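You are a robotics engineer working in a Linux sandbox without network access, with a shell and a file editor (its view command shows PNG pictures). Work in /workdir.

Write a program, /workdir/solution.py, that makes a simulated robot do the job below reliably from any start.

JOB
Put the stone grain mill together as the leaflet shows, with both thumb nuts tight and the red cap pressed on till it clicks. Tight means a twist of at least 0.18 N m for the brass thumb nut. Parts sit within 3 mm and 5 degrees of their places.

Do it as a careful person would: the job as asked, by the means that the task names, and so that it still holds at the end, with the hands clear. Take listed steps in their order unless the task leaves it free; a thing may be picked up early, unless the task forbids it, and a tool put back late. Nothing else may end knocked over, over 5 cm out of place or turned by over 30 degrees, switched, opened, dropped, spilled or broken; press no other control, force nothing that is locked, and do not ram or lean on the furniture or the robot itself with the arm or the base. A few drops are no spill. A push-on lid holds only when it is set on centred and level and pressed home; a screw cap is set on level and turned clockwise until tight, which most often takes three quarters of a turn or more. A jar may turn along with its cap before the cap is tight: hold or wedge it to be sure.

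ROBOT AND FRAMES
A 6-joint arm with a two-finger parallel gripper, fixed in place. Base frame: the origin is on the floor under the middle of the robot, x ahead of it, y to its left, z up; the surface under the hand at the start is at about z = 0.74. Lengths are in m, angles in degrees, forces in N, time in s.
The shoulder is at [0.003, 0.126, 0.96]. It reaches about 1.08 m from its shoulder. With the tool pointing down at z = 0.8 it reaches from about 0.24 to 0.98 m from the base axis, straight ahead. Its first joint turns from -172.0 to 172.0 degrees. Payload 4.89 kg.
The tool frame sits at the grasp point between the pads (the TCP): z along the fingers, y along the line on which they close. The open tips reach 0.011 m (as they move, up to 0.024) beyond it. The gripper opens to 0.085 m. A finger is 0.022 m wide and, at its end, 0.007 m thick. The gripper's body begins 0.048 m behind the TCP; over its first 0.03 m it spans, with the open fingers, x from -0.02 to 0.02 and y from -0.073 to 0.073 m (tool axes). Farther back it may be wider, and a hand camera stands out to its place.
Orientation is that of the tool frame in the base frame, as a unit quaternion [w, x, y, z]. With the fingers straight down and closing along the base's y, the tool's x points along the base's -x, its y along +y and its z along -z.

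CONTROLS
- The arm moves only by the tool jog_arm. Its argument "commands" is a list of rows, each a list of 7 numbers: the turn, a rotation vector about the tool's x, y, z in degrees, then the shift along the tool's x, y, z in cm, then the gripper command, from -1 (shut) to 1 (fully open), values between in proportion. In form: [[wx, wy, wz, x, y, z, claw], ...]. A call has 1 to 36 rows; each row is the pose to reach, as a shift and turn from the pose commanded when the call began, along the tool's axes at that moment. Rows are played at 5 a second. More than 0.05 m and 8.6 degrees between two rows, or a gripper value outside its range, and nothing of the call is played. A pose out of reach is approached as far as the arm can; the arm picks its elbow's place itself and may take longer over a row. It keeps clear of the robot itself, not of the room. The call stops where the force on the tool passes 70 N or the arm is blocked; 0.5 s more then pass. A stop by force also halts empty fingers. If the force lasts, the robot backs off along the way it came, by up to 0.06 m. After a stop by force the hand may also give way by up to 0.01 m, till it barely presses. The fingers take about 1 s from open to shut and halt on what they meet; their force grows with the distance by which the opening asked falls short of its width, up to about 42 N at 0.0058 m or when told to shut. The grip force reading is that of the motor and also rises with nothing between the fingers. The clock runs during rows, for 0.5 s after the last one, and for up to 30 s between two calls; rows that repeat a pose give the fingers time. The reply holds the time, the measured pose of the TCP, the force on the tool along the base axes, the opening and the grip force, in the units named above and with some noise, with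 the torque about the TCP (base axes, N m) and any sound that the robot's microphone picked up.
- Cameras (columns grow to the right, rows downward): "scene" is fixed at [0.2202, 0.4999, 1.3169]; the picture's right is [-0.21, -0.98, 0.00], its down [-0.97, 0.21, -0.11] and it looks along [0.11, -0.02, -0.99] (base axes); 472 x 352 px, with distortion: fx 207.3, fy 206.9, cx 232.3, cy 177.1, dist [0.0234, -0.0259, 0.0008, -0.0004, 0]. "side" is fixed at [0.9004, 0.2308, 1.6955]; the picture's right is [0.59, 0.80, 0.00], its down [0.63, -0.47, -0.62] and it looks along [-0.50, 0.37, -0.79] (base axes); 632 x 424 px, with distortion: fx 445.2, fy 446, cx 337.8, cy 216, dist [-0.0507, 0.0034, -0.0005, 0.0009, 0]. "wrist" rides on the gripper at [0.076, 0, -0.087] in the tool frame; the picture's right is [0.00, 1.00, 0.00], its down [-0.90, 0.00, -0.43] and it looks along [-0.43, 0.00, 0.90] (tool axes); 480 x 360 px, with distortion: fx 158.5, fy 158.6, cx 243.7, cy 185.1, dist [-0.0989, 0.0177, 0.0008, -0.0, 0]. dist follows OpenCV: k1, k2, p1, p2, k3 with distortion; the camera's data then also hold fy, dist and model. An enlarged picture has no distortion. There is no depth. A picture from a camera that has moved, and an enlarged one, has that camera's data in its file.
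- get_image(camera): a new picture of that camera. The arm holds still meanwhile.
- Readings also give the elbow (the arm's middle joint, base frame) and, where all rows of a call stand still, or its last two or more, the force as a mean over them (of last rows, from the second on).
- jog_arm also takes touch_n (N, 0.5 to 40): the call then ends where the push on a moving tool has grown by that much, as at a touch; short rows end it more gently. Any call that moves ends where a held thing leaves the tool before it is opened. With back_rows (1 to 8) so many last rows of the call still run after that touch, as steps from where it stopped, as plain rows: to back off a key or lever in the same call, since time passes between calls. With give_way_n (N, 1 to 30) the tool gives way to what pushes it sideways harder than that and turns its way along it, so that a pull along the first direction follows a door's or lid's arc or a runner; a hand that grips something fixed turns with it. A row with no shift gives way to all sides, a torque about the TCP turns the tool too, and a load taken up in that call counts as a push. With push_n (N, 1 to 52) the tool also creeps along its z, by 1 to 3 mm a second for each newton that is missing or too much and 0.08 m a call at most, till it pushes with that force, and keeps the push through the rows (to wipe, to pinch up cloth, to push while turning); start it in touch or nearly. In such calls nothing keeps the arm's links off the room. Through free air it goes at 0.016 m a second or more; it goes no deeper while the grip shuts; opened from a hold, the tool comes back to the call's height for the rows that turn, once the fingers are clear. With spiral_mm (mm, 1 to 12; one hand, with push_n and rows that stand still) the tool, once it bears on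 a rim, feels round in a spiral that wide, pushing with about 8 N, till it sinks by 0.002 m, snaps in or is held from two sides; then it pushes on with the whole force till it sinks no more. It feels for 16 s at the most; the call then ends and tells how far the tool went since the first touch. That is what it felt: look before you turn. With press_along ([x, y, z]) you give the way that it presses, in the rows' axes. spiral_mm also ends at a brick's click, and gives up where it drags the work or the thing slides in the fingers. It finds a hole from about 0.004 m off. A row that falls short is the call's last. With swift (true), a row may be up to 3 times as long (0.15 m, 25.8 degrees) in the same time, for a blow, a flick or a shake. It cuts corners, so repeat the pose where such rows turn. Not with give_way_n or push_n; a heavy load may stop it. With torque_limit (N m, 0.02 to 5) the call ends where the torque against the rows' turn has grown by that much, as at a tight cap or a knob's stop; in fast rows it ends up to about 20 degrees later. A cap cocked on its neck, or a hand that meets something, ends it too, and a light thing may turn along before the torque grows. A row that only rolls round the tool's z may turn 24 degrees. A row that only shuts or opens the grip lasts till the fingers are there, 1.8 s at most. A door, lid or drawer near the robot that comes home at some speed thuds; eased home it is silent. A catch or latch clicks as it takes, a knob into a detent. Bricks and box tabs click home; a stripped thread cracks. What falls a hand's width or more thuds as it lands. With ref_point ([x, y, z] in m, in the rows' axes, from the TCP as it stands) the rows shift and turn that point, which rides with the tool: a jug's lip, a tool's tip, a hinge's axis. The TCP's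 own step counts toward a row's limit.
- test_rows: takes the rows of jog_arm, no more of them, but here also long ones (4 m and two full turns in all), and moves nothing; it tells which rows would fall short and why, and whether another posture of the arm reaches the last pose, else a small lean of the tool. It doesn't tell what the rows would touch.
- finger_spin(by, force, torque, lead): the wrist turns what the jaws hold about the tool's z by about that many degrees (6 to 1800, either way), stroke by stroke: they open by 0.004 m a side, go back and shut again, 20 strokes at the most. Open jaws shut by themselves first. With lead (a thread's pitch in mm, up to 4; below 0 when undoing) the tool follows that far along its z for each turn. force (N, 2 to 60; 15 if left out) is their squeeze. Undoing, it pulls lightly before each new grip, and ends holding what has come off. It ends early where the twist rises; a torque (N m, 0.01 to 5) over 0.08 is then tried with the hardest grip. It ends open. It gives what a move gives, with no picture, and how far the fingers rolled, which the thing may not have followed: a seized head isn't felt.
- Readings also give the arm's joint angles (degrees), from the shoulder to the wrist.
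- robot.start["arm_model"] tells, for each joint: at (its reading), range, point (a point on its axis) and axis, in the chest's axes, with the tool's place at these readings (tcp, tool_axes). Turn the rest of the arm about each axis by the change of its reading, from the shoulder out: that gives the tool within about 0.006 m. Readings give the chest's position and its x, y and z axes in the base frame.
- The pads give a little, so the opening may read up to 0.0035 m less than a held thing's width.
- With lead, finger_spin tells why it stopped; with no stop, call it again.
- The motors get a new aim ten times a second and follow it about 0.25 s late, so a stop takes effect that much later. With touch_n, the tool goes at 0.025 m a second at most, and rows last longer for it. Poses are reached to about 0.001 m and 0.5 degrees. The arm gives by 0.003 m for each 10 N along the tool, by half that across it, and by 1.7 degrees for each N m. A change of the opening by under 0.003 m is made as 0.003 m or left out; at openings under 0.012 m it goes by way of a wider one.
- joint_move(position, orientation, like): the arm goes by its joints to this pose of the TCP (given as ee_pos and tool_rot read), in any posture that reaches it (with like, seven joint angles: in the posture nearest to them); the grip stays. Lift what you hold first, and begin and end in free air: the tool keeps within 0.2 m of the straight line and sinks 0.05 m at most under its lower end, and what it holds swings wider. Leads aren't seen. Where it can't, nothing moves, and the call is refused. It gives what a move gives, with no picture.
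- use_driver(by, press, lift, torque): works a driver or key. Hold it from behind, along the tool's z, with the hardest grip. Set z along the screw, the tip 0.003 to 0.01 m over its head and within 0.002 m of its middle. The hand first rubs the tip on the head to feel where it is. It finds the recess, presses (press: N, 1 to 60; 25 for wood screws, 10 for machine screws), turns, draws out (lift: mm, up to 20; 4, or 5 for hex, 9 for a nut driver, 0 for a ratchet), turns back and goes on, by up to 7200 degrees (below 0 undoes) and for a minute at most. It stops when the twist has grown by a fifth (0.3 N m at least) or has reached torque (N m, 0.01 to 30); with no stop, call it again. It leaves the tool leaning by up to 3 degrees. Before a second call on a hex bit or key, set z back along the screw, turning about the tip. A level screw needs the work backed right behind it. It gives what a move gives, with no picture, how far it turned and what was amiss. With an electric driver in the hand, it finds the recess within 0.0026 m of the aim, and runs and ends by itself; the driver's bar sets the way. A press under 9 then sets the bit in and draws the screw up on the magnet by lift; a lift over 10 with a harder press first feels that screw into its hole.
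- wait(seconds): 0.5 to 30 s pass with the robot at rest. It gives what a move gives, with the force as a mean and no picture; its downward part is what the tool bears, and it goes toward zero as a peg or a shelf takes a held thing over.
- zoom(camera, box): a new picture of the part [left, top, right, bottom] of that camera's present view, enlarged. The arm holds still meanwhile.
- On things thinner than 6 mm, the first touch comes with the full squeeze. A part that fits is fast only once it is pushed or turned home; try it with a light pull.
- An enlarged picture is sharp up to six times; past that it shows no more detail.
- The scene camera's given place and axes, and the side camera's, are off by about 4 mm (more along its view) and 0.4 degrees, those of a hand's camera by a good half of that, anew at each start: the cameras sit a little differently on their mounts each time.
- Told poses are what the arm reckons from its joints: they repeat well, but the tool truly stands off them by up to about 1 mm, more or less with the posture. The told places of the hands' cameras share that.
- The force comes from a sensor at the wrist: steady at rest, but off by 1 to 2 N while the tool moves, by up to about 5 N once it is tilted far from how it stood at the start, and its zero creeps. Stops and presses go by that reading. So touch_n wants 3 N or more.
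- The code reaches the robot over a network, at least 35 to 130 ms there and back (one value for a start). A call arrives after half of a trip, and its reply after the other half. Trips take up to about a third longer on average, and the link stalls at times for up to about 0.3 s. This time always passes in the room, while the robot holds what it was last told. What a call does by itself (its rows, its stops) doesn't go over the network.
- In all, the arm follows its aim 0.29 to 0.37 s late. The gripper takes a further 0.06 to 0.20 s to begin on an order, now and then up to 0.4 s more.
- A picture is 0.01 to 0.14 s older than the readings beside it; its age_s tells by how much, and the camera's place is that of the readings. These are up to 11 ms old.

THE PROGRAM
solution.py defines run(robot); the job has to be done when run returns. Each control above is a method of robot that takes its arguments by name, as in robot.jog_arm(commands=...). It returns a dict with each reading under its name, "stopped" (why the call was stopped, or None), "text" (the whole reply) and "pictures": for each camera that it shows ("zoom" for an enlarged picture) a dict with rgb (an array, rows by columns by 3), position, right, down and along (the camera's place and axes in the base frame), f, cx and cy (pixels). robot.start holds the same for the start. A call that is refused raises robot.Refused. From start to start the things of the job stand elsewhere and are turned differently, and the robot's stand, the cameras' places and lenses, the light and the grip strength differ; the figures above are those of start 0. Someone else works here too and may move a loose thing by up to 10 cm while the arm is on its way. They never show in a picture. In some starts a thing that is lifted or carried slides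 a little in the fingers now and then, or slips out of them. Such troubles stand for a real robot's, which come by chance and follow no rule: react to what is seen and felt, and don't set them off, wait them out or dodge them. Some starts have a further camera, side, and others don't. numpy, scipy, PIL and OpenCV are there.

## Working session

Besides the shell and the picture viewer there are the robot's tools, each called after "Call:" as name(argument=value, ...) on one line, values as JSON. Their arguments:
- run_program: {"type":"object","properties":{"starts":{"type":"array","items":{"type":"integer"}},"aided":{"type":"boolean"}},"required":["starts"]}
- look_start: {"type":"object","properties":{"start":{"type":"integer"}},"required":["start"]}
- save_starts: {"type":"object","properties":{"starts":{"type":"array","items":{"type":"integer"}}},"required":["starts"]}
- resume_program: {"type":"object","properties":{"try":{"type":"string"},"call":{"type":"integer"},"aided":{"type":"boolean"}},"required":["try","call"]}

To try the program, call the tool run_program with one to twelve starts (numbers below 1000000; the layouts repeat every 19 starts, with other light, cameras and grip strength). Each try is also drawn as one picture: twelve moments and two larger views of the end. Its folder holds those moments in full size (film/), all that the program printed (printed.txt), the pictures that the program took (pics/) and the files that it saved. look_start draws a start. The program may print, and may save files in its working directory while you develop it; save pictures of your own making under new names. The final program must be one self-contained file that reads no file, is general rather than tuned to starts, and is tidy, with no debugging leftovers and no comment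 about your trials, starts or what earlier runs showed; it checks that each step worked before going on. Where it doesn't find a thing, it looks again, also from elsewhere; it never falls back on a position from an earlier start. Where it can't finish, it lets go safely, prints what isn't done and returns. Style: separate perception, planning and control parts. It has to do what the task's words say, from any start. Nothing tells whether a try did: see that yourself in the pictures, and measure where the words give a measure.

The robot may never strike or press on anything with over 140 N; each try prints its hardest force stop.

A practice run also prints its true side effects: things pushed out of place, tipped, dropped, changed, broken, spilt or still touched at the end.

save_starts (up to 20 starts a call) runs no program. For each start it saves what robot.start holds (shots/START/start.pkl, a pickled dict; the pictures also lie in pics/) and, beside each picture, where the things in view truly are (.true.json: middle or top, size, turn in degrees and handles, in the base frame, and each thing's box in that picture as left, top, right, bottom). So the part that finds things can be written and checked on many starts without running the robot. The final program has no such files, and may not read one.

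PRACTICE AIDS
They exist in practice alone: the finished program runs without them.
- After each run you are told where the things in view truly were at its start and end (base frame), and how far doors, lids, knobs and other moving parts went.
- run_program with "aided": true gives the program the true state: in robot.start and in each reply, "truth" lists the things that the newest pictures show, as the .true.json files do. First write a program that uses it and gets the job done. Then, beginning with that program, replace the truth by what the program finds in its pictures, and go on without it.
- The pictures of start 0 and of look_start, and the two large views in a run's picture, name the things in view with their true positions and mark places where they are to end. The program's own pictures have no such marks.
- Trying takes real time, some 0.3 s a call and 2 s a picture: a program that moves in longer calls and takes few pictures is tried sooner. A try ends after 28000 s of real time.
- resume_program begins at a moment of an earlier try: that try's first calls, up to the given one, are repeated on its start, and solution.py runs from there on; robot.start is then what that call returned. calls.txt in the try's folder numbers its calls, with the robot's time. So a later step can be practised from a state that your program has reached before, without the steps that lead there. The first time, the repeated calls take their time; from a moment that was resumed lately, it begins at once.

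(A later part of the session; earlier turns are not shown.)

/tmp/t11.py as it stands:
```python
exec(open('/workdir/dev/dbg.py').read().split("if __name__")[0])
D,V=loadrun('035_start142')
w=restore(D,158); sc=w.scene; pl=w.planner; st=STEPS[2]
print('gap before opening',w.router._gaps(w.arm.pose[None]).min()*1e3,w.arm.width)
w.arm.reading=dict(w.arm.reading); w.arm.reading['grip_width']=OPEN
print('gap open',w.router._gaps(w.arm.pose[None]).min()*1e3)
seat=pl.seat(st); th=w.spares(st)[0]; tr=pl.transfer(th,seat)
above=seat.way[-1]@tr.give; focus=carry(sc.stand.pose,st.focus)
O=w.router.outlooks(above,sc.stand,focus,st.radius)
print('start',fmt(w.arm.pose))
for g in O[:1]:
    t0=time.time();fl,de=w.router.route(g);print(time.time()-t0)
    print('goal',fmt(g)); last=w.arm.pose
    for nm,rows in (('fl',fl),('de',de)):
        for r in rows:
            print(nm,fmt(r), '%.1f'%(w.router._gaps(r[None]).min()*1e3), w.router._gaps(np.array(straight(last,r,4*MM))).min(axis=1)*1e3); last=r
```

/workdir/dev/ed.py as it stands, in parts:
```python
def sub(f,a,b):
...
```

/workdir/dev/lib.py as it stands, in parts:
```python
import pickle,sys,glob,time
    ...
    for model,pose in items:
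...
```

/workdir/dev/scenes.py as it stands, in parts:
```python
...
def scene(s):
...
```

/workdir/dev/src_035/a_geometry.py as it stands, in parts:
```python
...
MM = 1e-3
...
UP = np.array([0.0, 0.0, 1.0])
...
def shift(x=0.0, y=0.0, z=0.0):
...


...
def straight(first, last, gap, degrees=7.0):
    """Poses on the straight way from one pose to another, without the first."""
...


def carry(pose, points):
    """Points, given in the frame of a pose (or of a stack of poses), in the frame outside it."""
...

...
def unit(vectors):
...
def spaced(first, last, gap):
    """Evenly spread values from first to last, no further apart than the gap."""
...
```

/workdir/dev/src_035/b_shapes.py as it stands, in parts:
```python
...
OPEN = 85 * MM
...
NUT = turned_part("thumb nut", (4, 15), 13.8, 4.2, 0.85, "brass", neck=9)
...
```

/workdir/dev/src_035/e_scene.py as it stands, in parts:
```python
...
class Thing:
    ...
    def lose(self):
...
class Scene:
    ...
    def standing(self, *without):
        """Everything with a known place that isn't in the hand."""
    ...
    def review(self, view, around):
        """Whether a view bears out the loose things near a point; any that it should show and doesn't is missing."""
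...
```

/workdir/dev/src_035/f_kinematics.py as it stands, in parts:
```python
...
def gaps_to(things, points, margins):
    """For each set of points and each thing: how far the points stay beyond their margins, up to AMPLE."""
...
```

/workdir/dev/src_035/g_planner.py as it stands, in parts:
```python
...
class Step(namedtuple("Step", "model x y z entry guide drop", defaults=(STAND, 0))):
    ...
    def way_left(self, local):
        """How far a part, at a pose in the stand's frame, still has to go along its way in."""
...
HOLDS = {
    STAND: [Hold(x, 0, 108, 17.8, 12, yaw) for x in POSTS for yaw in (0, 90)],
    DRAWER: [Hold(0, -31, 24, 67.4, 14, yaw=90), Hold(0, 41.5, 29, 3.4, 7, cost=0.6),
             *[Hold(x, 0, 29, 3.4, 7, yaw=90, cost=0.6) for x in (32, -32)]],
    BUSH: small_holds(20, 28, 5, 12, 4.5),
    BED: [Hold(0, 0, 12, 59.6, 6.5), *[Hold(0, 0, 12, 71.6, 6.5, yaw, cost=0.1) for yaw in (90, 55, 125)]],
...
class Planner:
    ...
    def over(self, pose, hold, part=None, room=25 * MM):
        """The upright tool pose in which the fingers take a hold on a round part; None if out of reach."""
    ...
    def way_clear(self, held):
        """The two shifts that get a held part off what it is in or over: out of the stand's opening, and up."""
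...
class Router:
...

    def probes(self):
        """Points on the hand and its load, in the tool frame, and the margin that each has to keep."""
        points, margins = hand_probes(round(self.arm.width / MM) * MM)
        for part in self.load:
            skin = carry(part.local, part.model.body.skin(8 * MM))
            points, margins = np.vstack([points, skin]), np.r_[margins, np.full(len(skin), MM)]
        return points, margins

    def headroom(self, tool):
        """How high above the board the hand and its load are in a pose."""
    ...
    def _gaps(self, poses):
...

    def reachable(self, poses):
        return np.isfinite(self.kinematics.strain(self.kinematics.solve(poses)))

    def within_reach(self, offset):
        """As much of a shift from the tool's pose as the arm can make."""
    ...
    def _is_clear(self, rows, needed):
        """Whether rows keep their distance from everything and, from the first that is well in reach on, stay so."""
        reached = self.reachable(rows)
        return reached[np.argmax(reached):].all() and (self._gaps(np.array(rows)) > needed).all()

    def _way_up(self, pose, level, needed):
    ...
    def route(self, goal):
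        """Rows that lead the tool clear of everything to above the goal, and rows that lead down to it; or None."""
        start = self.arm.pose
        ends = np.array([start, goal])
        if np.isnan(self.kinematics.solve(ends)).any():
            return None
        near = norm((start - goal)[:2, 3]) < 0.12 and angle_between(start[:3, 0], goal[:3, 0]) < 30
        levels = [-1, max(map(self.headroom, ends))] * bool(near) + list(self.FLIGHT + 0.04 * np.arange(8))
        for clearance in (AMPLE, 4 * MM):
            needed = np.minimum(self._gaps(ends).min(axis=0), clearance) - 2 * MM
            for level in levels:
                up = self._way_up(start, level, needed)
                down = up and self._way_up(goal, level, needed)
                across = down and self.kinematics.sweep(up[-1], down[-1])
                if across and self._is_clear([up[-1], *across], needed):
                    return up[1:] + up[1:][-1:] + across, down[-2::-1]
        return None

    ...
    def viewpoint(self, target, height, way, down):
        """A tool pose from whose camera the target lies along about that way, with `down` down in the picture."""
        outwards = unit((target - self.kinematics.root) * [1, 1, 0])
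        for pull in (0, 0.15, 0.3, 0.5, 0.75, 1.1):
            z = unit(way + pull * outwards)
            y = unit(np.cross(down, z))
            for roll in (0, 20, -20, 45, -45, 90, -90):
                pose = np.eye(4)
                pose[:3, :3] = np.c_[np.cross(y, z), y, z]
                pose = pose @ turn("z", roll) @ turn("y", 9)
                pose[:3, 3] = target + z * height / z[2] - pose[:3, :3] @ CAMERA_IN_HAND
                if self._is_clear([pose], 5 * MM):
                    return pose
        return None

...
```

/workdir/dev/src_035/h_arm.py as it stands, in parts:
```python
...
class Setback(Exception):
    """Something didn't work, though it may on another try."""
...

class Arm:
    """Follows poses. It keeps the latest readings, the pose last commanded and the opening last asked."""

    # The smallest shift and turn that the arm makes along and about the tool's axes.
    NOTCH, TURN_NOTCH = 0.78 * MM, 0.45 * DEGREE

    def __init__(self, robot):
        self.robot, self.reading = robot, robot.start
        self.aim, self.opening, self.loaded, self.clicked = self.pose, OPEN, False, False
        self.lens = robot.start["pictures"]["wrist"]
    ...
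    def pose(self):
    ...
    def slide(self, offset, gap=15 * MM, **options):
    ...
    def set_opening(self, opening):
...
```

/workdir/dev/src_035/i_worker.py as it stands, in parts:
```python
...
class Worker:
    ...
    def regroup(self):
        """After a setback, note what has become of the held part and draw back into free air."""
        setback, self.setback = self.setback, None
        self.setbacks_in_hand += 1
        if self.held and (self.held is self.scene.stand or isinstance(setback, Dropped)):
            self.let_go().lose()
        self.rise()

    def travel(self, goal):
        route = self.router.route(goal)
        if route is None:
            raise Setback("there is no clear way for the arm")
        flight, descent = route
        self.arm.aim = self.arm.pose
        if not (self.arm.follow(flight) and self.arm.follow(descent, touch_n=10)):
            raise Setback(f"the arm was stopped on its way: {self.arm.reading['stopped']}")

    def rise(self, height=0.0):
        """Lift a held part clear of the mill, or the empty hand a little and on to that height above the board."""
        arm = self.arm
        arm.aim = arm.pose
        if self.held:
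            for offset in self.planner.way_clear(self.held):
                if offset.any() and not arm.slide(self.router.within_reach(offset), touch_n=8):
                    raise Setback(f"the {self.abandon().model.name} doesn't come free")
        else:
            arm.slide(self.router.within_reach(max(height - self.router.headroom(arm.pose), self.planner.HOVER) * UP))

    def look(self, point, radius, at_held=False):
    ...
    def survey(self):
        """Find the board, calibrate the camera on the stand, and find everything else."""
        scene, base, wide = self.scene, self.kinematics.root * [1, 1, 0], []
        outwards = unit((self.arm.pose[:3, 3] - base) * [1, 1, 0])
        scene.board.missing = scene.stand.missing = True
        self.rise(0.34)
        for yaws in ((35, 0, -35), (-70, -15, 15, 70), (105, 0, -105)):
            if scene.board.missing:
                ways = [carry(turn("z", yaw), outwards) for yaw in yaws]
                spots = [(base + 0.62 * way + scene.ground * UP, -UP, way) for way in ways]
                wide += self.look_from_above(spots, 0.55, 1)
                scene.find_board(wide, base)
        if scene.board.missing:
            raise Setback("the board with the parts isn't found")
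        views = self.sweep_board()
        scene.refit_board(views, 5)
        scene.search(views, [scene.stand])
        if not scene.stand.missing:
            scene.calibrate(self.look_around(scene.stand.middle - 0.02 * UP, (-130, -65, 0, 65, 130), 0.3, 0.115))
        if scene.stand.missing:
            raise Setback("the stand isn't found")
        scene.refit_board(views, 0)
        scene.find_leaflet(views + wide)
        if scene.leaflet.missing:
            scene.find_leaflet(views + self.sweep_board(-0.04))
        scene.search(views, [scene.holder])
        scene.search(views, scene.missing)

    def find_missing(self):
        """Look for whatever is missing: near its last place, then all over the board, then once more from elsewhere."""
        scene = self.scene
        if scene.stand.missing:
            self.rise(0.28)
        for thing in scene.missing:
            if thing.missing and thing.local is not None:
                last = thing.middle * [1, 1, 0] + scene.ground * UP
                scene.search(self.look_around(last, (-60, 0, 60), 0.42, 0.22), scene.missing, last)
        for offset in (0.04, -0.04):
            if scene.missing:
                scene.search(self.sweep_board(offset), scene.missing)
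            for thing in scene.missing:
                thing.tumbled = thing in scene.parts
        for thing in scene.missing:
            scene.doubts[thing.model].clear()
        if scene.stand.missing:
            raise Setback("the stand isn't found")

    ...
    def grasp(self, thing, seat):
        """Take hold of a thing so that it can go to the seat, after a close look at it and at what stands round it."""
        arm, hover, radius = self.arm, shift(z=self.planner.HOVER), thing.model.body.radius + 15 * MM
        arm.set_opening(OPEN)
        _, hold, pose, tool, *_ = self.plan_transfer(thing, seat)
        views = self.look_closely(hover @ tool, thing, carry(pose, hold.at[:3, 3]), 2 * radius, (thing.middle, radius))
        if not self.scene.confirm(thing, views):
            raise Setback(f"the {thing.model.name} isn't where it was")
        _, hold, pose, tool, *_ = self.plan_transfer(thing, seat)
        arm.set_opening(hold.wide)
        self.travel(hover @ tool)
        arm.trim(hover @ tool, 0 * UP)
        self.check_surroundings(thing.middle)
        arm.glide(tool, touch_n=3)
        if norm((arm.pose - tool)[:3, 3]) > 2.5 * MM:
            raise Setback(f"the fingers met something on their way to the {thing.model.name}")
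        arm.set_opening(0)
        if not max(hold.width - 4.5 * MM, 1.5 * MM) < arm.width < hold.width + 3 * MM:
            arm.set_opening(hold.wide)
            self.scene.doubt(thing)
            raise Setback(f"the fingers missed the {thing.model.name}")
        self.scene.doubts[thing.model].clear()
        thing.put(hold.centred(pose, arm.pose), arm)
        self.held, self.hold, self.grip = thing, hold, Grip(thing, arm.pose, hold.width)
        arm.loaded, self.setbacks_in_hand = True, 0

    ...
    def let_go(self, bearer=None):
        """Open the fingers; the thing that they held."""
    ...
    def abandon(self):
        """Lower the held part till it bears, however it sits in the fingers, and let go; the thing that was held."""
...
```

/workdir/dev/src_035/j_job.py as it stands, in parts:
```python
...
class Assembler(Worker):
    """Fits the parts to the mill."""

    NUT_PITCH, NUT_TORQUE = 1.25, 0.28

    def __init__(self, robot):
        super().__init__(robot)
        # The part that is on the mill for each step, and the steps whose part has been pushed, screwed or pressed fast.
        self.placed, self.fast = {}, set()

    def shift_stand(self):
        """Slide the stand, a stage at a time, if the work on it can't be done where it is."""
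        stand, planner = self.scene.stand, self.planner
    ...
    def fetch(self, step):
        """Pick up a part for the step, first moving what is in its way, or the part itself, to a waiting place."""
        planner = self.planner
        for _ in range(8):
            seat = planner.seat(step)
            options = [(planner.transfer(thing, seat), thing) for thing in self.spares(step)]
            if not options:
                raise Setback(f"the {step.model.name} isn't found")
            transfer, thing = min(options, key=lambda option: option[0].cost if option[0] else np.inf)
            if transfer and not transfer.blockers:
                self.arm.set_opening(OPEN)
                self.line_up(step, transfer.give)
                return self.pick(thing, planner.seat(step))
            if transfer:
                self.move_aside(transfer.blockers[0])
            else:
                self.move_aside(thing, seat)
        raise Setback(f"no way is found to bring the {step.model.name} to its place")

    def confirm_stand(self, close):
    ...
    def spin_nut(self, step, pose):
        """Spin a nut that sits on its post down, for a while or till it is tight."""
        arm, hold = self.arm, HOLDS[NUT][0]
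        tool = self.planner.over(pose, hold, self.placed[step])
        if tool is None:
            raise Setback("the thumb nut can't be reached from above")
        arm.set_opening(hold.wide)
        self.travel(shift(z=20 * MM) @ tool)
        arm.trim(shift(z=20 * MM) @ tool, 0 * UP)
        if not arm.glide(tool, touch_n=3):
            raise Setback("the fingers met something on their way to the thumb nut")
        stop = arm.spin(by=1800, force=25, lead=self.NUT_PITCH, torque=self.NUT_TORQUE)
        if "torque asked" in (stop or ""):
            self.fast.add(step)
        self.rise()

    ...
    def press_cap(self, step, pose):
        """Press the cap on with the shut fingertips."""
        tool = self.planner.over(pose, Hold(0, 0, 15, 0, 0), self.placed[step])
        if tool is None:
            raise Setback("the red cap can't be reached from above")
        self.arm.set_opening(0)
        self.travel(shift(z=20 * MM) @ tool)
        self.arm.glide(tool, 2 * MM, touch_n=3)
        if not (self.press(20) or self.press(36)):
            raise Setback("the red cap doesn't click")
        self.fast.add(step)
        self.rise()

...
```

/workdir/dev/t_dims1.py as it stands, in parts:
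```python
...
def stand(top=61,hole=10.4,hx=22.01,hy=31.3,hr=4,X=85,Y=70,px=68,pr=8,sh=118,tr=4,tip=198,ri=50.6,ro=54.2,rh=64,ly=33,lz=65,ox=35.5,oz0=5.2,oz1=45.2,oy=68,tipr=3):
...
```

```bash
cd /workdir; cat > /tmp/e1.py <<'EOF'
exec(open('/workdir/dev/ed.py').read())
# router
sub('src/g_planner.py','''    def probes(self):
        """Points on the hand and its load, in the tool frame, and the margin that each has to keep."""
''','''    def probes(self):
        """Points on the hand and its load, in the tool frame, and the margin that each has to keep."""
''')
sub('src/g_planner.py','''    def reachable(self, poses):
''','''    def has_room(self, opening):
        """Whether the empty fingers touch nothing as they go to an opening."""
        widths = [*np.round(spaced(self.arm.width, opening, 10 * MM)[1:-1], 2), opening]
        return all(gaps_to(self.scene.standing(), carry(self.arm.pose[None], points), margins).min() > 2 * MM
                   for points, margins in map(hand_probes, widths))

    def reachable(self, poses):
''')
sub('src/g_planner.py','''        return reached[np.argmax(reached):].all() and (self._gaps(np.array(rows)) > needed).all()
''','''        if not (reached[np.argmax(reached):].all() and (self._gaps(np.array(rows)) > needed).all()):
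            return False
        between = [pose for pair in zip(rows, rows[1:]) for pose in straight(*pair, 9 * MM, 3)[:-1]]
        return not between or (self._gaps(np.array(between)) > needed).all()
''')
sub('src/g_planner.py','''self._is_clear([up[-1], *across], needed):''','''self._is_clear([up[-1], *across], needed.clip(0)):''')
sub('src/g_planner.py','''        outwards = unit((target - self.kinematics.root) * [1, 1, 0])
        for pull in''','''        outwards = unit((target - self.kinematics.root) * [1, 1, 0])
        height += max(self.probes()[0][:, 2].max() - 50 * MM, 0)
        for pull in''')
# arm
sub('src/h_arm.py','''class Arm:
''','''class Bumped(Setback):
    """The arm has met something on its way."""


class Arm:
''')
# worker
sub('src/i_worker.py','''        """After a setback, note what has become of the held part and draw back into free air."""''','''        """After a setback, note what has become of the held part, draw back into free air and see what was met."""''')
sub('src/i_worker.py','''            self.let_go().lose()
        self.rise()

    def travel''','''            self.let_go().lose()
        self.rise()
        if isinstance(setback, Bumped) and not self.scene.stand.missing:
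            self.rise(0.25)
            view = self.look(self.scene.stand.middle, 1)
            self.scene.review(view, self.arm.pose[:3, 3])
            self.scene.confirm_stand(view, [])

    def travel''')
sub('src/i_worker.py','''            raise Setback(f"the arm was stopped on its way''','''            raise Bumped(f"the arm was stopped on its way''')
sub('src/i_worker.py','''        """Lift a held part clear of the mill, or the empty hand a little and on to that height above the board."""
        arm = self.arm
        arm.aim = arm.pose
        if self.held:
            for offset in self.planner.way_clear(self.held):
                if offset.any() and not arm.slide(self.router.within_reach(offset), touch_n=8):
                    raise Setback(f"the {self.abandon().model.name} doesn't come free")
        else:
            arm.slide(self.router.within_reach(max(height - self.router.headroom(arm.pose), self.planner.HOVER) * UP))
''','''        """Lift a held part clear of the mill, or the empty hand a little, and go on to that height above the board."""
        arm = self.arm
        arm.aim = arm.pose
        for offset in self.planner.way_clear(self.held) if self.held else ():
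            if offset.any() and not arm.slide(self.router.within_reach(offset), touch_n=8):
                raise Setback(f"the {self.abandon().model.name} doesn't come free")
        lift = max(height - self.router.headroom(arm.pose), 0 if self.held else self.planner.HOVER)
        if lift:
            arm.slide(self.router.within_reach(lift * UP))

    def set_fingers(self, opening):
        """Open or shut the empty hand, rising first to where the fingers have room for that."""
        for _ in range(5):
            if opening == self.arm.opening or self.router.has_room(opening):
                break
            self.rise()
        self.arm.set_opening(opening)
''')
sub('src/i_worker.py','''        if scene.stand.missing:
            self.rise(0.28)
        for thing in scene.missing:''','''        if scene.missing:
            self.rise(0.28)
        for thing in scene.missing:''')
sub('src/i_worker.py','''        arm.set_opening(OPEN)
        _, hold''','''        self.set_fingers(OPEN)
        _, hold''')
sub('src/i_worker.py','''        arm.set_opening(hold.wide)
        self.travel(hover @ tool)''','''        self.set_fingers(hold.wide)
        self.travel(hover @ tool)''')
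sub('src/j_job.py','''                self.arm.set_opening(OPEN)
''','''                self.set_fingers(OPEN)
''')
sub('src/j_job.py','''        arm.set_opening(0)
        self.travel(shift(*40''','''        self.set_fingers(0)
        self.travel(shift(*40''')
sub('src/j_job.py','''        arm.set_opening(hold.wide)
        self.travel(shift(z=20''','''        self.set_fingers(hold.wide)
        self.travel(shift(z=20''')
sub('src/j_job.py','''        self.arm.set_opening(0)
        self.travel(shift(z=20''','''        self.set_fingers(0)
        self.travel(shift(z=20''')
sub('src/j_job.py','''    NUT_PITCH, NUT_TORQUE = 1.25, 0.28
''','''    NUT_PITCH = 1.25
    # The twists, in N m, that count as tight: the lower ones only after the fingers have slipped on the seated nut.
    NUT_TORQUES = 0.28, 0.25, 0.22, 0.2
''')
sub('src/j_job.py','''        self.placed, self.fast = {}, set()
''','''        self.placed, self.fast = {}, set()
        self.nut_torques = defaultdict(lambda: list(self.NUT_TORQUES))
''')
sub('src/j_job.py','''        arm, hold = self.arm, HOLDS[NUT][0]
        tool = self.planner.over(pose, hold, self.placed[step])
''','''        arm, hold, nut, torques = self.arm, HOLDS[NUT][0], self.placed[step], self.nut_torques[step]
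        tool = self.planner.over(pose, hold, nut)
''')
sub('src/j_job.py','''torque=self.NUT_TORQUE)
        if "torque asked" in (stop or ""):
            self.fast.add(step)
''','''torque=torques[0])
        if "torque asked" in (stop or ""):
            self.fast.add(step)
        elif step.way_left(nut.local) < MM and len(torques) > 1:
            torques.pop(0)
''')
EOF
python3 /tmp/e1.py; grep -n "set_opening" src/*.py; awk 'length>120' src/*.py; dev/build.sh dev/log.py; python3 /tmp/t11.py | tail -30; grep -n "no room" -B12 runs/035_start145/log.txt | cut -c1-200 | head -70
```

```text
src/h_arm.py:88:    def set_opening(self, opening):
src/i_worker.py:71:        self.arm.set_opening(opening)
src/i_worker.py:185:        arm.set_opening(0)
src/i_worker.py:187:            arm.set_opening(hold.wide)
src/i_worker.py:212:        self.arm.set_opening(self.hold.loose)
2535 solution.py
gap before opening 4.03651810440495 0.0368
gap open -4.367474980593063
start [382.4 694.1 897.8] yaw -174.40 tilt 148.19
0.047059059143066406
goal [377.95 749.22 905.75] yaw -149.77 tilt 180.00
fl [383.27 695.07 917.61] yaw -174.40 tilt 148.19 -3.3 [-4.35 -4.28 -4.15 -3.99 -3.3 ]
fl [383.56 695.4  937.52] yaw -174.40 tilt 148.19 5.2 [0.63 0.79 2.85 4.77 5.24]
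fl [383.27 695.07 957.47] yaw -174.40 tilt 148.19 5.8 [5.29 5.35 5.41 5.47 5.78]
fl [382.4  694.1  977.43] yaw -174.40 tilt 148.19 10.0 [ 7.1   9.42 10.   10.   10.   10.  ]
fl [382.4  694.1  977.43] yaw -174.40 tilt 148.19 10.0 [10.]
fl [381.49 701.95 971.96] yaw -169.35 tilt 153.38 10.0 [10. 10. 10.]
fl [380.96 710.52 968.25] yaw -164.80 tilt 158.63 7.7 [9.49 8.33 7.75]
fl [380.57 719.7  966.42] yaw -160.65 tilt 163.93 7.1 [7.41 6.97 7.13]
fl [380.08 729.34 966.58] yaw -156.80 tilt 169.27 10.0 [ 8.45 10.   10.  ]
fl [379.28 739.25 968.77] yaw -153.19 tilt 174.63 10.0 [10. 10. 10.]
fl [377.95 749.22 973.01] yaw -149.77 tilt 180.00 10.0 [10. 10. 10.]
de [378.47 750.04 950.48] yaw -149.77 tilt 180.00 10.0 [10. 10. 10. 10. 10. 10.]
de [378.47 750.03 928.05] yaw -149.77 tilt 180.00 10.0 [10. 10. 10. 10. 10. 10.]
de [377.95 749.22 905.75] yaw -149.77 tilt 180.00 9.3 [10.  10.  10.  10.  10.   9.3]
338-  held crank hold 1 w 25.5 lean -52 F [ 1.39 -1.9  -1.49]
339-set_down [] #597 t=1455
340-    see holder #603 e0.80 p0.84 s0.67 d[-0.32  0.23  1.73 -0.07 -0.35 -0.04]
341-    see crank #606 e0.81 p0.55 s0.64 d[ 0.07  0.02  0.33  0.01 -0.09 -0.02]
342-    see crank #606 e0.81 p0.55 s0.64 d[ 0.   -0.    0.07 -0.08 -0.03 -0.06]
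343-    in hand  d [ 0.13 -0.   -0.02 -0.01 -0.01  0.02] true-believed [-0.64  0.1   0.71] tilt 0/0.4
344-  trim err [-0.46  0.53  0.44] [-0.08  0.12  0.22]
345-  LOWER crank gap -1.4 in stand [-217.72  -33.49    3.99] yaw 154.2 tilt 0.6 F [ 0.48 -1.16  1.2 ]
346-    see stand #620 e0.72 p0.77 s0.20 d[ 0.25 -0.01 -0.37 -0.02 -0.01  0.15]
347-    see spindle #620 e0.75 p0.62 s0.30 d[ 0.12  0.03  0.29  0.06  0.16 -0.21]
348-pick ['crank'] #620 t=1502
349-    see crank #625 e0.71 p0.52 s0.91 d[ 0.59 -0.99 -2.21  4.38  4.48  1.08]
350:!!! SETBACK there is no room to take the crank #625
--
357-set_down [] #638 t=1536
358-    see holder #642 e0.82 p0.79 s0.82 d[ 1.17  0.19 -0.74 -0.07 -0.08 -0.01]
359-    review stand e0.67 p0.77 s0.28
360-    see crank #645 e0.81 p0.56 s0.64 d[ 0.11 -0.12  0.32 -0.25 -0.11 -0.09]
361-    see crank #645 e0.81 p0.56 s0.64 d[ 0.03 -0.1   0.03 -0.17 -0.02 -0.04]
362-    in hand  d [ 0.12 -0.02 -0.05  0.04  0.2   0.06] true-believed [ 0.65 -0.28 -0.39] tilt 0/0.3
363-  trim err [-0.    0.44  0.03] [-0.27 -0.21  0.14]
364-  LOWER crank gap -0.7 in stand [-216.56  -32.57    4.25] yaw 154.0 tilt 0.8 F [-0.43 -0.44  2.03]
365-    see stand #658 e0.71 p0.75 s0.25 d[-0.04  0.04  0.   -0.04 -0.08 -0.  ]
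366-    see spindle #658 e0.69 p0.55 s0.30 d[ 0.08  0.15 -0.13  0.08 -0.09  0.66]
367-pick ['crank'] #658 t=1568
368-    see crank #663 e0.72 p0.50 s0.92 d[ 1.59 -1.59 -2.6   4.2   4.27 -0.35]
369:!!! SETBACK there is no room to take the crank #663
--
376-set_down [] #677 t=1604
377-    see holder #681 e0.82 p0.80 s0.81 d[-0.15 -0.33  0.1  -0.05 -0.01  0.02]
378-    review stand e0.67 p0.77 s0.28
379-    see crank #684 e0.82 p0.55 s0.69 d[ 0.09 -0.09  0.3  -0.4  -0.07 -0.17]
380-    see crank #684 e0.82 p0.55 s0.69 d[ 0.02 -0.06  0.02 -0.26  0.03 -0.09]
381-    in hand  d [ 0.1  -0.02 -0.03 -0.01  0.32  0.12] true-believed [-0.01  0.06  0.23] tilt 0/0.6
382-  trim err [ 0.15 -0.21  0.36] [-0.39 -0.35 -0.3 ]
383-  LOWER crank gap -0.9 in stand [-216.23  -33.71    4.09] yaw 154.3 tilt 1.2 F [ 0.26 -0.13  2.43]
384-    see stand #696 e0.71 p0.74 s0.24 d[-0.12  0.16 -0.09 -0.05 -0.07 -0.  ]
385-    see spindle #696 e0.70 p0.58 s0.31 d[ 0.05  0.08 -0.17  0.09 -0.01  0.09]
386-pick ['crank'] #696 t=1635
387-    see crank #701 e0.72 p0.52 s0.92 d[ 2.22 -1.91 -2.09  3.94  3.49  0.03]
388:!!! SETBACK there is no room to take the crank #701
```

```bash
cd /workdir; sed -n 325,340p runs/035_start145/log.txt | cut -c1-200; sed -n 350,357p runs/035_start145/log.txt | cut -c1-200;  sed -n 388,420p runs/035_start145/log.txt | cut -c1-200; grep -n "no room" -B8 -A14 runs/035_start149/log.txt | cut -c1-200; grep -c "no room" runs/0[23]*/log.txt | grep -v ":0"
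```

```text
    #576 finger [1800, 25, 1.25, 0.28] the twist at the wrist rose to the torque asked for at F=[ 0.93 -0.88  0.4 ] T=[ 0.17  0.11 -0.02] w=41.5 
      tool z 212.5341653929934 ['fingers rolled: 256.0']
inspect ['thumb nut'] #577 t=1424
    see stand #582 e0.70 p0.75 s0.46 d[-0.05  0.05  0.01 -0.02 -0.02 -0.1 ]
    see thumb nut #582 e0.67 p0.73 s0.78 d[ 0.08  0.14 -0.74  0.34 -0.18 -0.07]
  INSPECT thumb nut [-0.04  0.21 -0.07  0.38  0.09 -0.01]
  TRUE brass thumb nut [-67.2   0.3 191. ] foot 184 yaw -33.0 tilt 0 | stand [0.267, 0.788, 0.851] -4.0
do ['crank'] #582 t=1428
pick ['crank'] #582 t=1428
    see crank #587 e0.74 p0.67 s0.85 d[-0.34  0.1   0.3  -0.13  0.33 -0.48]
    review stand e0.68 p0.67 s0.51
    see crank #596 e0.70 p0.46 s0.64 d[ 0.21  0.07  0.39  0.15 -0.19  0.23]
    in hand  d [ 0.25 -0.12 -0.19  0.18 -0.02  0.12] true-believed [-0.36  0.47  0.36] tilt 87/87.3
  held crank hold 1 w 25.5 lean -52 F [ 1.39 -1.9  -1.49]
set_down [] #597 t=1455
    see holder #603 e0.80 p0.84 s0.67 d[-0.32  0.23  1.73 -0.07 -0.35 -0.04]
!!! SETBACK there is no room to take the crank #625
do ['crank'] #626 t=1516
pick ['crank'] #626 t=1516
    see crank #630 e0.78 p0.65 s0.87 d[-0.11  0.37 -0.14  0.2   0.03  0.12]
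    see crank #637 e0.81 p0.59 s0.56 d[ 0.13 -0.22 -0.04 -0.08 -0.21 -0.02]
    in hand  d [ 0.21 -0.07 -0.    0.17  0.06  0.02] true-believed [-0.32 -0.32  0.2 ] tilt 6/6.4
  held crank hold 1 w 25.5 lean 30 F [ 0.58 -1.12 -1.82]
set_down [] #638 t=1536
!!! SETBACK there is no room to take the crank #701
do ['crank'] #702 t=1650
pick ['crank'] #702 t=1650
    see crank #706 e0.78 p0.64 s0.86 d[-0.55  0.44  0.28  0.12  0.22  0.02]
    see crank #713 e0.80 p0.57 s0.56 d[ 0.13 -0.09  0.09 -0.18 -0.21 -0.04]
    in hand  d [ 0.06 -0.05 -0.02  0.14  0.14  0.03] true-believed [ 0.14 -0.51  0.  ] tilt 6/6.3
  held crank hold 1 w 25.5 lean 31 F [ 0.28 -1.37 -1.41]
set_down [] #714 t=1670
    see holder #718 e0.83 p0.81 s0.81 d[ 0.3  -0.21 -0.27 -0.05 -0.02  0.05]
    review stand e0.68 p0.77 s0.27
    see crank #721 e0.81 p0.55 s0.64 d[ 0.1  -0.19  0.26 -0.31 -0.05 -0.03]
    see crank #721 e0.81 p0.55 s0.64 d[ 0.04 -0.17  0.04 -0.22  0.02  0.02]
    in hand  d [ 0.11 -0.04 -0.02 -0.01  0.25 -0.01] true-believed [ 0.33 -0.56  0.74] tilt 0/0.3
  trim err [ 0.17 -0.22 -0.37] [0.16 0.19 0.08]
    #725 jog_ar [5] touch at[-215.92  -34.39   20.19] F=[-0.3 -1.3 -1.1] T=[ 0.13  0.12 -0.03] w=25.5 
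    see crank #726 e0.79 p0.53 s0.64 d[-0.02  0.16  0.58  0.37  0.1  -0.04]
    see crank #726 e0.79 p0.53 s0.64 d[-0.12  0.17  0.19  0.3   0.19 -0.06]
    in hand  d [-0.04  0.08 -0.07 -0.17 -0.3   0.06] true-believed [-0.11  0.1   0.26] tilt 1/0.7
    #728 jog_ar [5] touch at[-216.17  -34.68   19.34] F=[ 0.4 -1.2 -0.4] T=[ 0.06  0.09 -0.01] w=25.5 
    #730 jog_ar [5] touch at[-215.95  -34.48   18.25] F=[ 0.5 -0.9 -0.8] T=[0.09 0.12 0.  ] w=25.5 
    see crank #731 e0.80 p0.55 s0.64 d[-0.39  0.26  1.66  0.3   1.17 -0.11]
    see crank #731 e0.80 p0.56 s0.64 d[-0.57  0.27  1.01  0.24  1.15 -0.12]
    in hand  d [-0.11  0.34 -0.16 -1.14 -0.21  0.06] true-believed [0.93 0.1  0.17] tilt 2/1.9
    #733 jog_ar [5] touch at[-216.48  -34.44   19.6 ] F=[ 0.5 -1.3 -0.2] T=[0.18 0.11 0.06] w=25.5 
    #735 jog_ar [5] touch at[-214.21  -34.33   20.44] F=[ 0.4 -1.2 -1. ] T=[0.16 0.11 0.01] w=25.5 
    #737 jog_ar [5] touch at[-215.06  -35.93   20.  ] F=[ 0.1 -0.9  0.1] T=[0.06 0.07 0.03] w=25.5 
    #739 jog_ar [5] touch at[-214.25  -35.91   19.41] F=[-0.1 -0.6 -0.9] T=[ 0.06  0.07 -0.05] w=25.5 
    #741 jog_ar [5] touch at[-215.36  -34.21   18.89] F=[ 0.4 -0.8 -0.1] T=[0.08 0.08 0.02] w=25.5 
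    #743 jog_ar [5] touch at[-216.58  -35.51   19.28] F=[ 0.2 -1.5  0.5] T=[0.13 0.11 0.07] w=25.5 
    #745 jog_ar [5] touch at[-214.27  -35.78   19.51] F=[ 0.8 -1.2  0.1] T=[0.07 0.18 0.03] w=25.5 
    #747 jog_ar [5] touch at[-214.47  -36.57   19.43] F=[ 0.7 -0.5  0.9] T=[0.01 0.21 0.02] w=25.5 
    #749 jog_ar [5] touch at[-216.81  -34.74   19.83] F=[ 0.5 -2.1 -1.3] T=[0.26 0.18 0.04] w=25.5 
    #751 jog_ar [5] touch at[-213.94  -33.06   19.43] F=[ 1.2 -1.8 -1.6] T=[0.25 0.26 0.11] w=25.5 
343-!!! SETBACK the part has slipped out of the fingers #628
344-do ['thumb nut'] #630 t=1395
345-find_missing ['thumb nut'] #630
346-   thumb nut found [524.99 488.94   5.98] yaw 1.4 tilt 0.2 cpu 17 [([0.448, 0.62, 0.943], 0), ([0.525, 0.489, 0.759], 180)]
347-    see stand #642 e0.67 p0.78 s0.49 d[-0.28  0.46  0.13  0.04  0.01  0.16]
348-pick ['thumb nut'] #642 t=1430
349-    see thumb nut #647 e0.61 p0.67 s0.78 d[-0.12  0.48 -1.93 -0.06 -0.3  -0.24]
350-    see thumb nut #647 e0.64 p0.65 s1.14 d[-0.54 -0.73 -2.28  0.01 -0.04  0.1 ]
351:!!! SETBACK there is no room to take the thumb nut #647
352-do ['thumb nut'] #648 t=1444
353-pick ['thumb nut'] #648 t=1444
354-    see thumb nut #653 e0.76 p0.65 s1.14 d[ 0.95  0.74 -1.26 -0.03 -0.22 -4.71]
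355-    see thumb nut #653 e0.68 p0.58 s0.78 d[ 0.54 -0.17 -2.27  0.01  0.11 -3.86]
356-    review stand e0.62 p0.75 s0.51
357-    see thumb nut #660 e0.77 p0.65 s1.13 d[-2.06  0.1   4.65 -0.27 -3.68 -0.02]
358-    in hand  d [ 0.41 -0.01 -0.   -0.03  0.04 -0.  ] true-believed [ 0.06 -0.32 -0.43] tilt 180/179.8
359-  held thumb nut hold 2 w 28.1 lean 55 F [ 0.21 -1.58 -0.62]
360-set_down [] #661 t=1478
361-    review stand e0.59 p0.73 s0.24
362-    see thumb nut #665 e0.72 p0.37 s1.13 d[-0.25 -0.01  0.7   0.08 -0.23 -0.02]
363-    see thumb nut #665 e0.65 p0.46 s1.13 d[-0.07 -0.3   0.01  0.03  0.41  0.  ]
364-    in hand  d [0.02 0.01 0.03 0.17 0.07 0.01] true-believed [-0.13  0.42  0.57] tilt 90/90.0
365-  trim err [-0.15  0.07 -0.4 ] [-0.17  0.05 -0.11]
runs/027_start88/log.txt:1
runs/031_start123/log.txt:1
runs/031_start124/log.txt:1
runs/034_start126/log.txt:1
runs/034_start131/log.txt:1
runs/035_start145/log.txt:3
runs/035_start149/log.txt:1
```

```bash
cd /workdir; sed -n 420,470p runs/035_start145/log.txt | cut -c1-200; cat dev/dbg.py | head -60; cat dev/unsnap.py
```

```text
    #751 jog_ar [5] touch at[-213.94  -33.06   19.43] F=[ 1.2 -1.8 -1.6] T=[0.25 0.26 0.11] w=25.5 
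    #753 jog_ar [5] touch at[-215.76  -37.01   19.83] F=[ 0.2 -0.7 -0.5] T=[ 0.04  0.12 -0.04] w=25.5 
    #755 jog_ar [5] touch at[-214.03  -36.09   19.31] F=[ 0.2 -1.2  0.2] T=[0.1  0.07 0.01] w=25.5 
    #757 jog_ar [5] touch at[-216.2   -34.41   19.76] F=[ 0.4 -1.3  0.4] T=[0.05 0.11 0.04] w=25.5 
    #759 jog_ar [5] touch at[-215.68  -35.24   19.89] F=[ 0.2 -1.1  0.2] T=[0.02 0.12 0.  ] w=25.5 
    #761 jog_ar [5] touch at[-215.89  -33.52    3.2 ] F=[-1.45 -0.84  3.18] T=[ 0.06  0.03 -0.03] w=25.5 
  LOWER crank gap -0.6 in stand [-215.22  -33.46    4.15] yaw 154.2 tilt 1.8 F [-1.45 -0.84  3.18]
    see stand #769 e0.71 p0.75 s0.24 d[-0.2  -0.05 -0.15 -0.07 -0.03  0.02]
    see spindle #769 e0.68 p0.56 s0.30 d[-0.08  0.1   0.41 -0.02  0.04  0.24]
pick ['crank'] #769 t=1757
    see crank #774 e0.71 p0.50 s0.92 d[ 1.67 -0.9  -1.1   2.31  1.44 -0.19]
    see crank #784 e0.69 p0.52 s0.48 d[ 0.06 -0.09 -0.33  1.45  1.7  -0.04]
    in hand  d [-0.16 -0.12  0.01  1.12 -1.56  0.28] true-believed [ 0.59  0.68 -0.19] tilt 6/6.2
  held crank hold 0 w 16.0 lean 4 F [ 1.23 -0.03 -0.02]
place ['crank'] #785 t=1794
    review stand e0.64 p0.68 s0.14
    see crank #789 e0.69 p0.61 s0.49 d[-0.   -0.02  0.21  0.26 -0.03  0.01]
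    see crank #789 e0.68 p0.61 s0.49 d[ 0.02 -0.04  0.07  0.   -0.17 -0.14]
    in hand  d [-0.01  0.03 -0.07  0.03  0.03  0.09] true-believed [-0.47 -0.16  0.35] tilt 0/0.4
  trim err [-0.02 -0.24 -0.31] [-0.02  0.26  0.32]
  LOWER crank gap -0.6 in stand [  0.24   1.2  183.45] yaw -0.8 tilt 0.1 F [ 0.84 -0.48  3.2 ]
inspect ['crank'] #794 t=1817
    see stand #799 e0.68 p0.72 s0.24 d[-0.3   0.69  0.13 -0.04 -0.02 -0.04]
    see crank #799 e0.71 p0.67 s0.80 d[ 0.85  0.67 -1.63 -0.19  1.74 -0.08]
  INSPECT crank [-0.17  0.62 -0.24 -0.18  1.75 -0.84]
  TRUE black crank [ 46.1   0.2 217. ] foot 181 yaw -1.0 tilt 2 | stand [0.267, 0.788, 0.851] -4.0
do ['red cap'] #799 t=1821
    see stand #805 e0.69 p0.68 s0.19 d[ 0.04 -0.21 -0.06 -0.08  0.01  0.06]
    see spindle #805 e0.77 p0.37 s0.22 d[ 0.04  0.3   0.11  0.12 -0.03 -0.67]
pick ['red cap'] #805 t=1829
    see red cap #810 e0.69 p0.59 s0.95 d[-0.86  0.33  0.28 -0.18  0.15 -6.57]
    review stand e0.61 p0.47 s0.11
    see red cap #820 e0.61 p0.24 s0.94 d[ 0.61 -0.1  -0.07 -0.14 -0.36 -0.04]
    in hand  d [-0.49 -0.1  -0.06  0.12 -0.31  0.02] true-believed [-0.01  0.58  0.51] tilt 0/0.1
  held red cap hold 0 w 24.0 lean 0 F [ 0.84 -0.41  1.07]
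place ['red cap'] #821 t=1868
    review stand e0.66 p0.66 s0.50
    see red cap #824 e0.67 p0.34 s0.94 d[ 0.06  0.   -0.13  0.04  0.16  0.02]
    see red cap #824 e0.67 p0.33 s0.94 d[-0.04  0.01 -0.01  0.05  0.19  0.01]
    in hand  d [ 0.02  0.01  0.01 -0.04  0.13 -0.01] true-believed [ 0.18 -0.26 -0.2 ] tilt 0/0.2
  trim err [ 0.29 -0.09 -0.06] [-0.08  0.16 -0.  ]
  LOWER red cap gap -1.6 in stand [  0.65   1.13 213.94] yaw 98.9 tilt 0.1 F [ 0.08 -0.46  2.19]
    #827 jog_ar [15] touch at[  0.17   0.79 212.44] F=[ 1.  -0.3  1. ] T=[0.12 0.15 0.01] w=24.0 ['heard: snap']
inspect ['red cap'] #830 t=1884
    see stand #835 e0.72 p0.68 s0.50 d[-0.3   0.06  0.19  0.04 -0.03 -0.2 ]
    see red cap #835 e0.71 p0.70 s0.94 d[ 1.45 -0.53 -1.77  0.33  0.2  -0.13]
  INSPECT red cap [ 0.26  1.48 -1.77 -0.25  0.29  0.76]
  TRUE red spindle cap [  0.9   1.1 221. ] foot 213 yaw 145.0 tilt 0 | stand [0.267, 0.788, 0.851] -4.0
END real 1453 s, cpu 125, sim 1891 s, calls 836
exec(open('/workdir/dev/lib.py').read())
MODELS={m.name:m for m in list(globals().values()) if isinstance(m,Model)}
def loadrun(r):
    D=pickle.load(open((glob.glob(f'/workdir/runs/{r}/dbg.pkl') or glob.glob(f'/workdir/runs/{r}*/dbg.pkl'))[0],'rb'));cam=Camera();cam.correction,cam.board_colour=D['cam'];V={}
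    for n,(told,lens,jpg,T,w) in D['views'].items():
        V[n]=View(dict(position=told[:3,3],right=told[:3,0],down=told[:3,1],along=told[:3,2],f=lens[0,0],fy=lens[1,1],cx=lens[0,2],cy=lens[1,2],rgb=cv2.imdecode(jpg,1)),cam,[(hand_body(w),T)]);V[n].tool=T
    return D,V
exec(open('/workdir/dev/unsnap.py').read())
def restore(D,n):
    class R: start=D['start']
    return unsnap(Assembler(R),D['states'][n])
def lean_of(tool): return np.degrees(np.arcsin(np.clip(tool[2,0],-1,1)))
if __name__=='__main__' and len(sys.argv)>2 and 'dbg' in sys.argv[0]:
    D,V=loadrun(sys.argv[1]);ns=[n for a in sys.argv[2:] for n in (range(int(a.split('-')[0]),int(a.split('-')[-1])+1)) if n in V]
    ims=[overlay(V[n],list({name:(MODELS[name],P) for _,name,P,P0,vs in D['ov'] if n in vs}.values())) for n in ns]
    c=3 if len(ns)<=9 else 4
    sheet(ims,'/workdir/m1.png',cols=min(c,len(ns)),size=(1800//c,1350//c),labels=ns)
def unsnap(w,S):
    sc=w.scene
    w.arm.reading,w.arm.aim,w.arm.opening=S['reading'],S['aim'],S['opening'];sc.camera.correction,sc.camera.board_colour=S['cam']
    for t,(l,b,m,*tu) in zip((*sc.fixtures,sc.stand,sc.holder,*sc.parts),S['things']):
        t.local,t.bearer,t.missing,t.tumbled=l,{'stand':sc.stand,'arm':w.arm,None:None}[b],m,any(tu)
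        if b=='arm':
            w.held,w.hold=t,HOLDS[t.model][S['hold']]; w.grip=Grip(t,w.arm.pose,w.hold.width)
            w.grip.pinch,w.grip.seen,w.grip.edges=S.get('grip') or (S['pinch'],S['seen'],0)
    w.placed={STEPS[k]:sc.parts[v] for k,v in S.get('placed',{}).items()};w.arm.loaded=w.held is not None
    w.fast={STEPS[k] for k in S.get('fast',[])}
    return w
```

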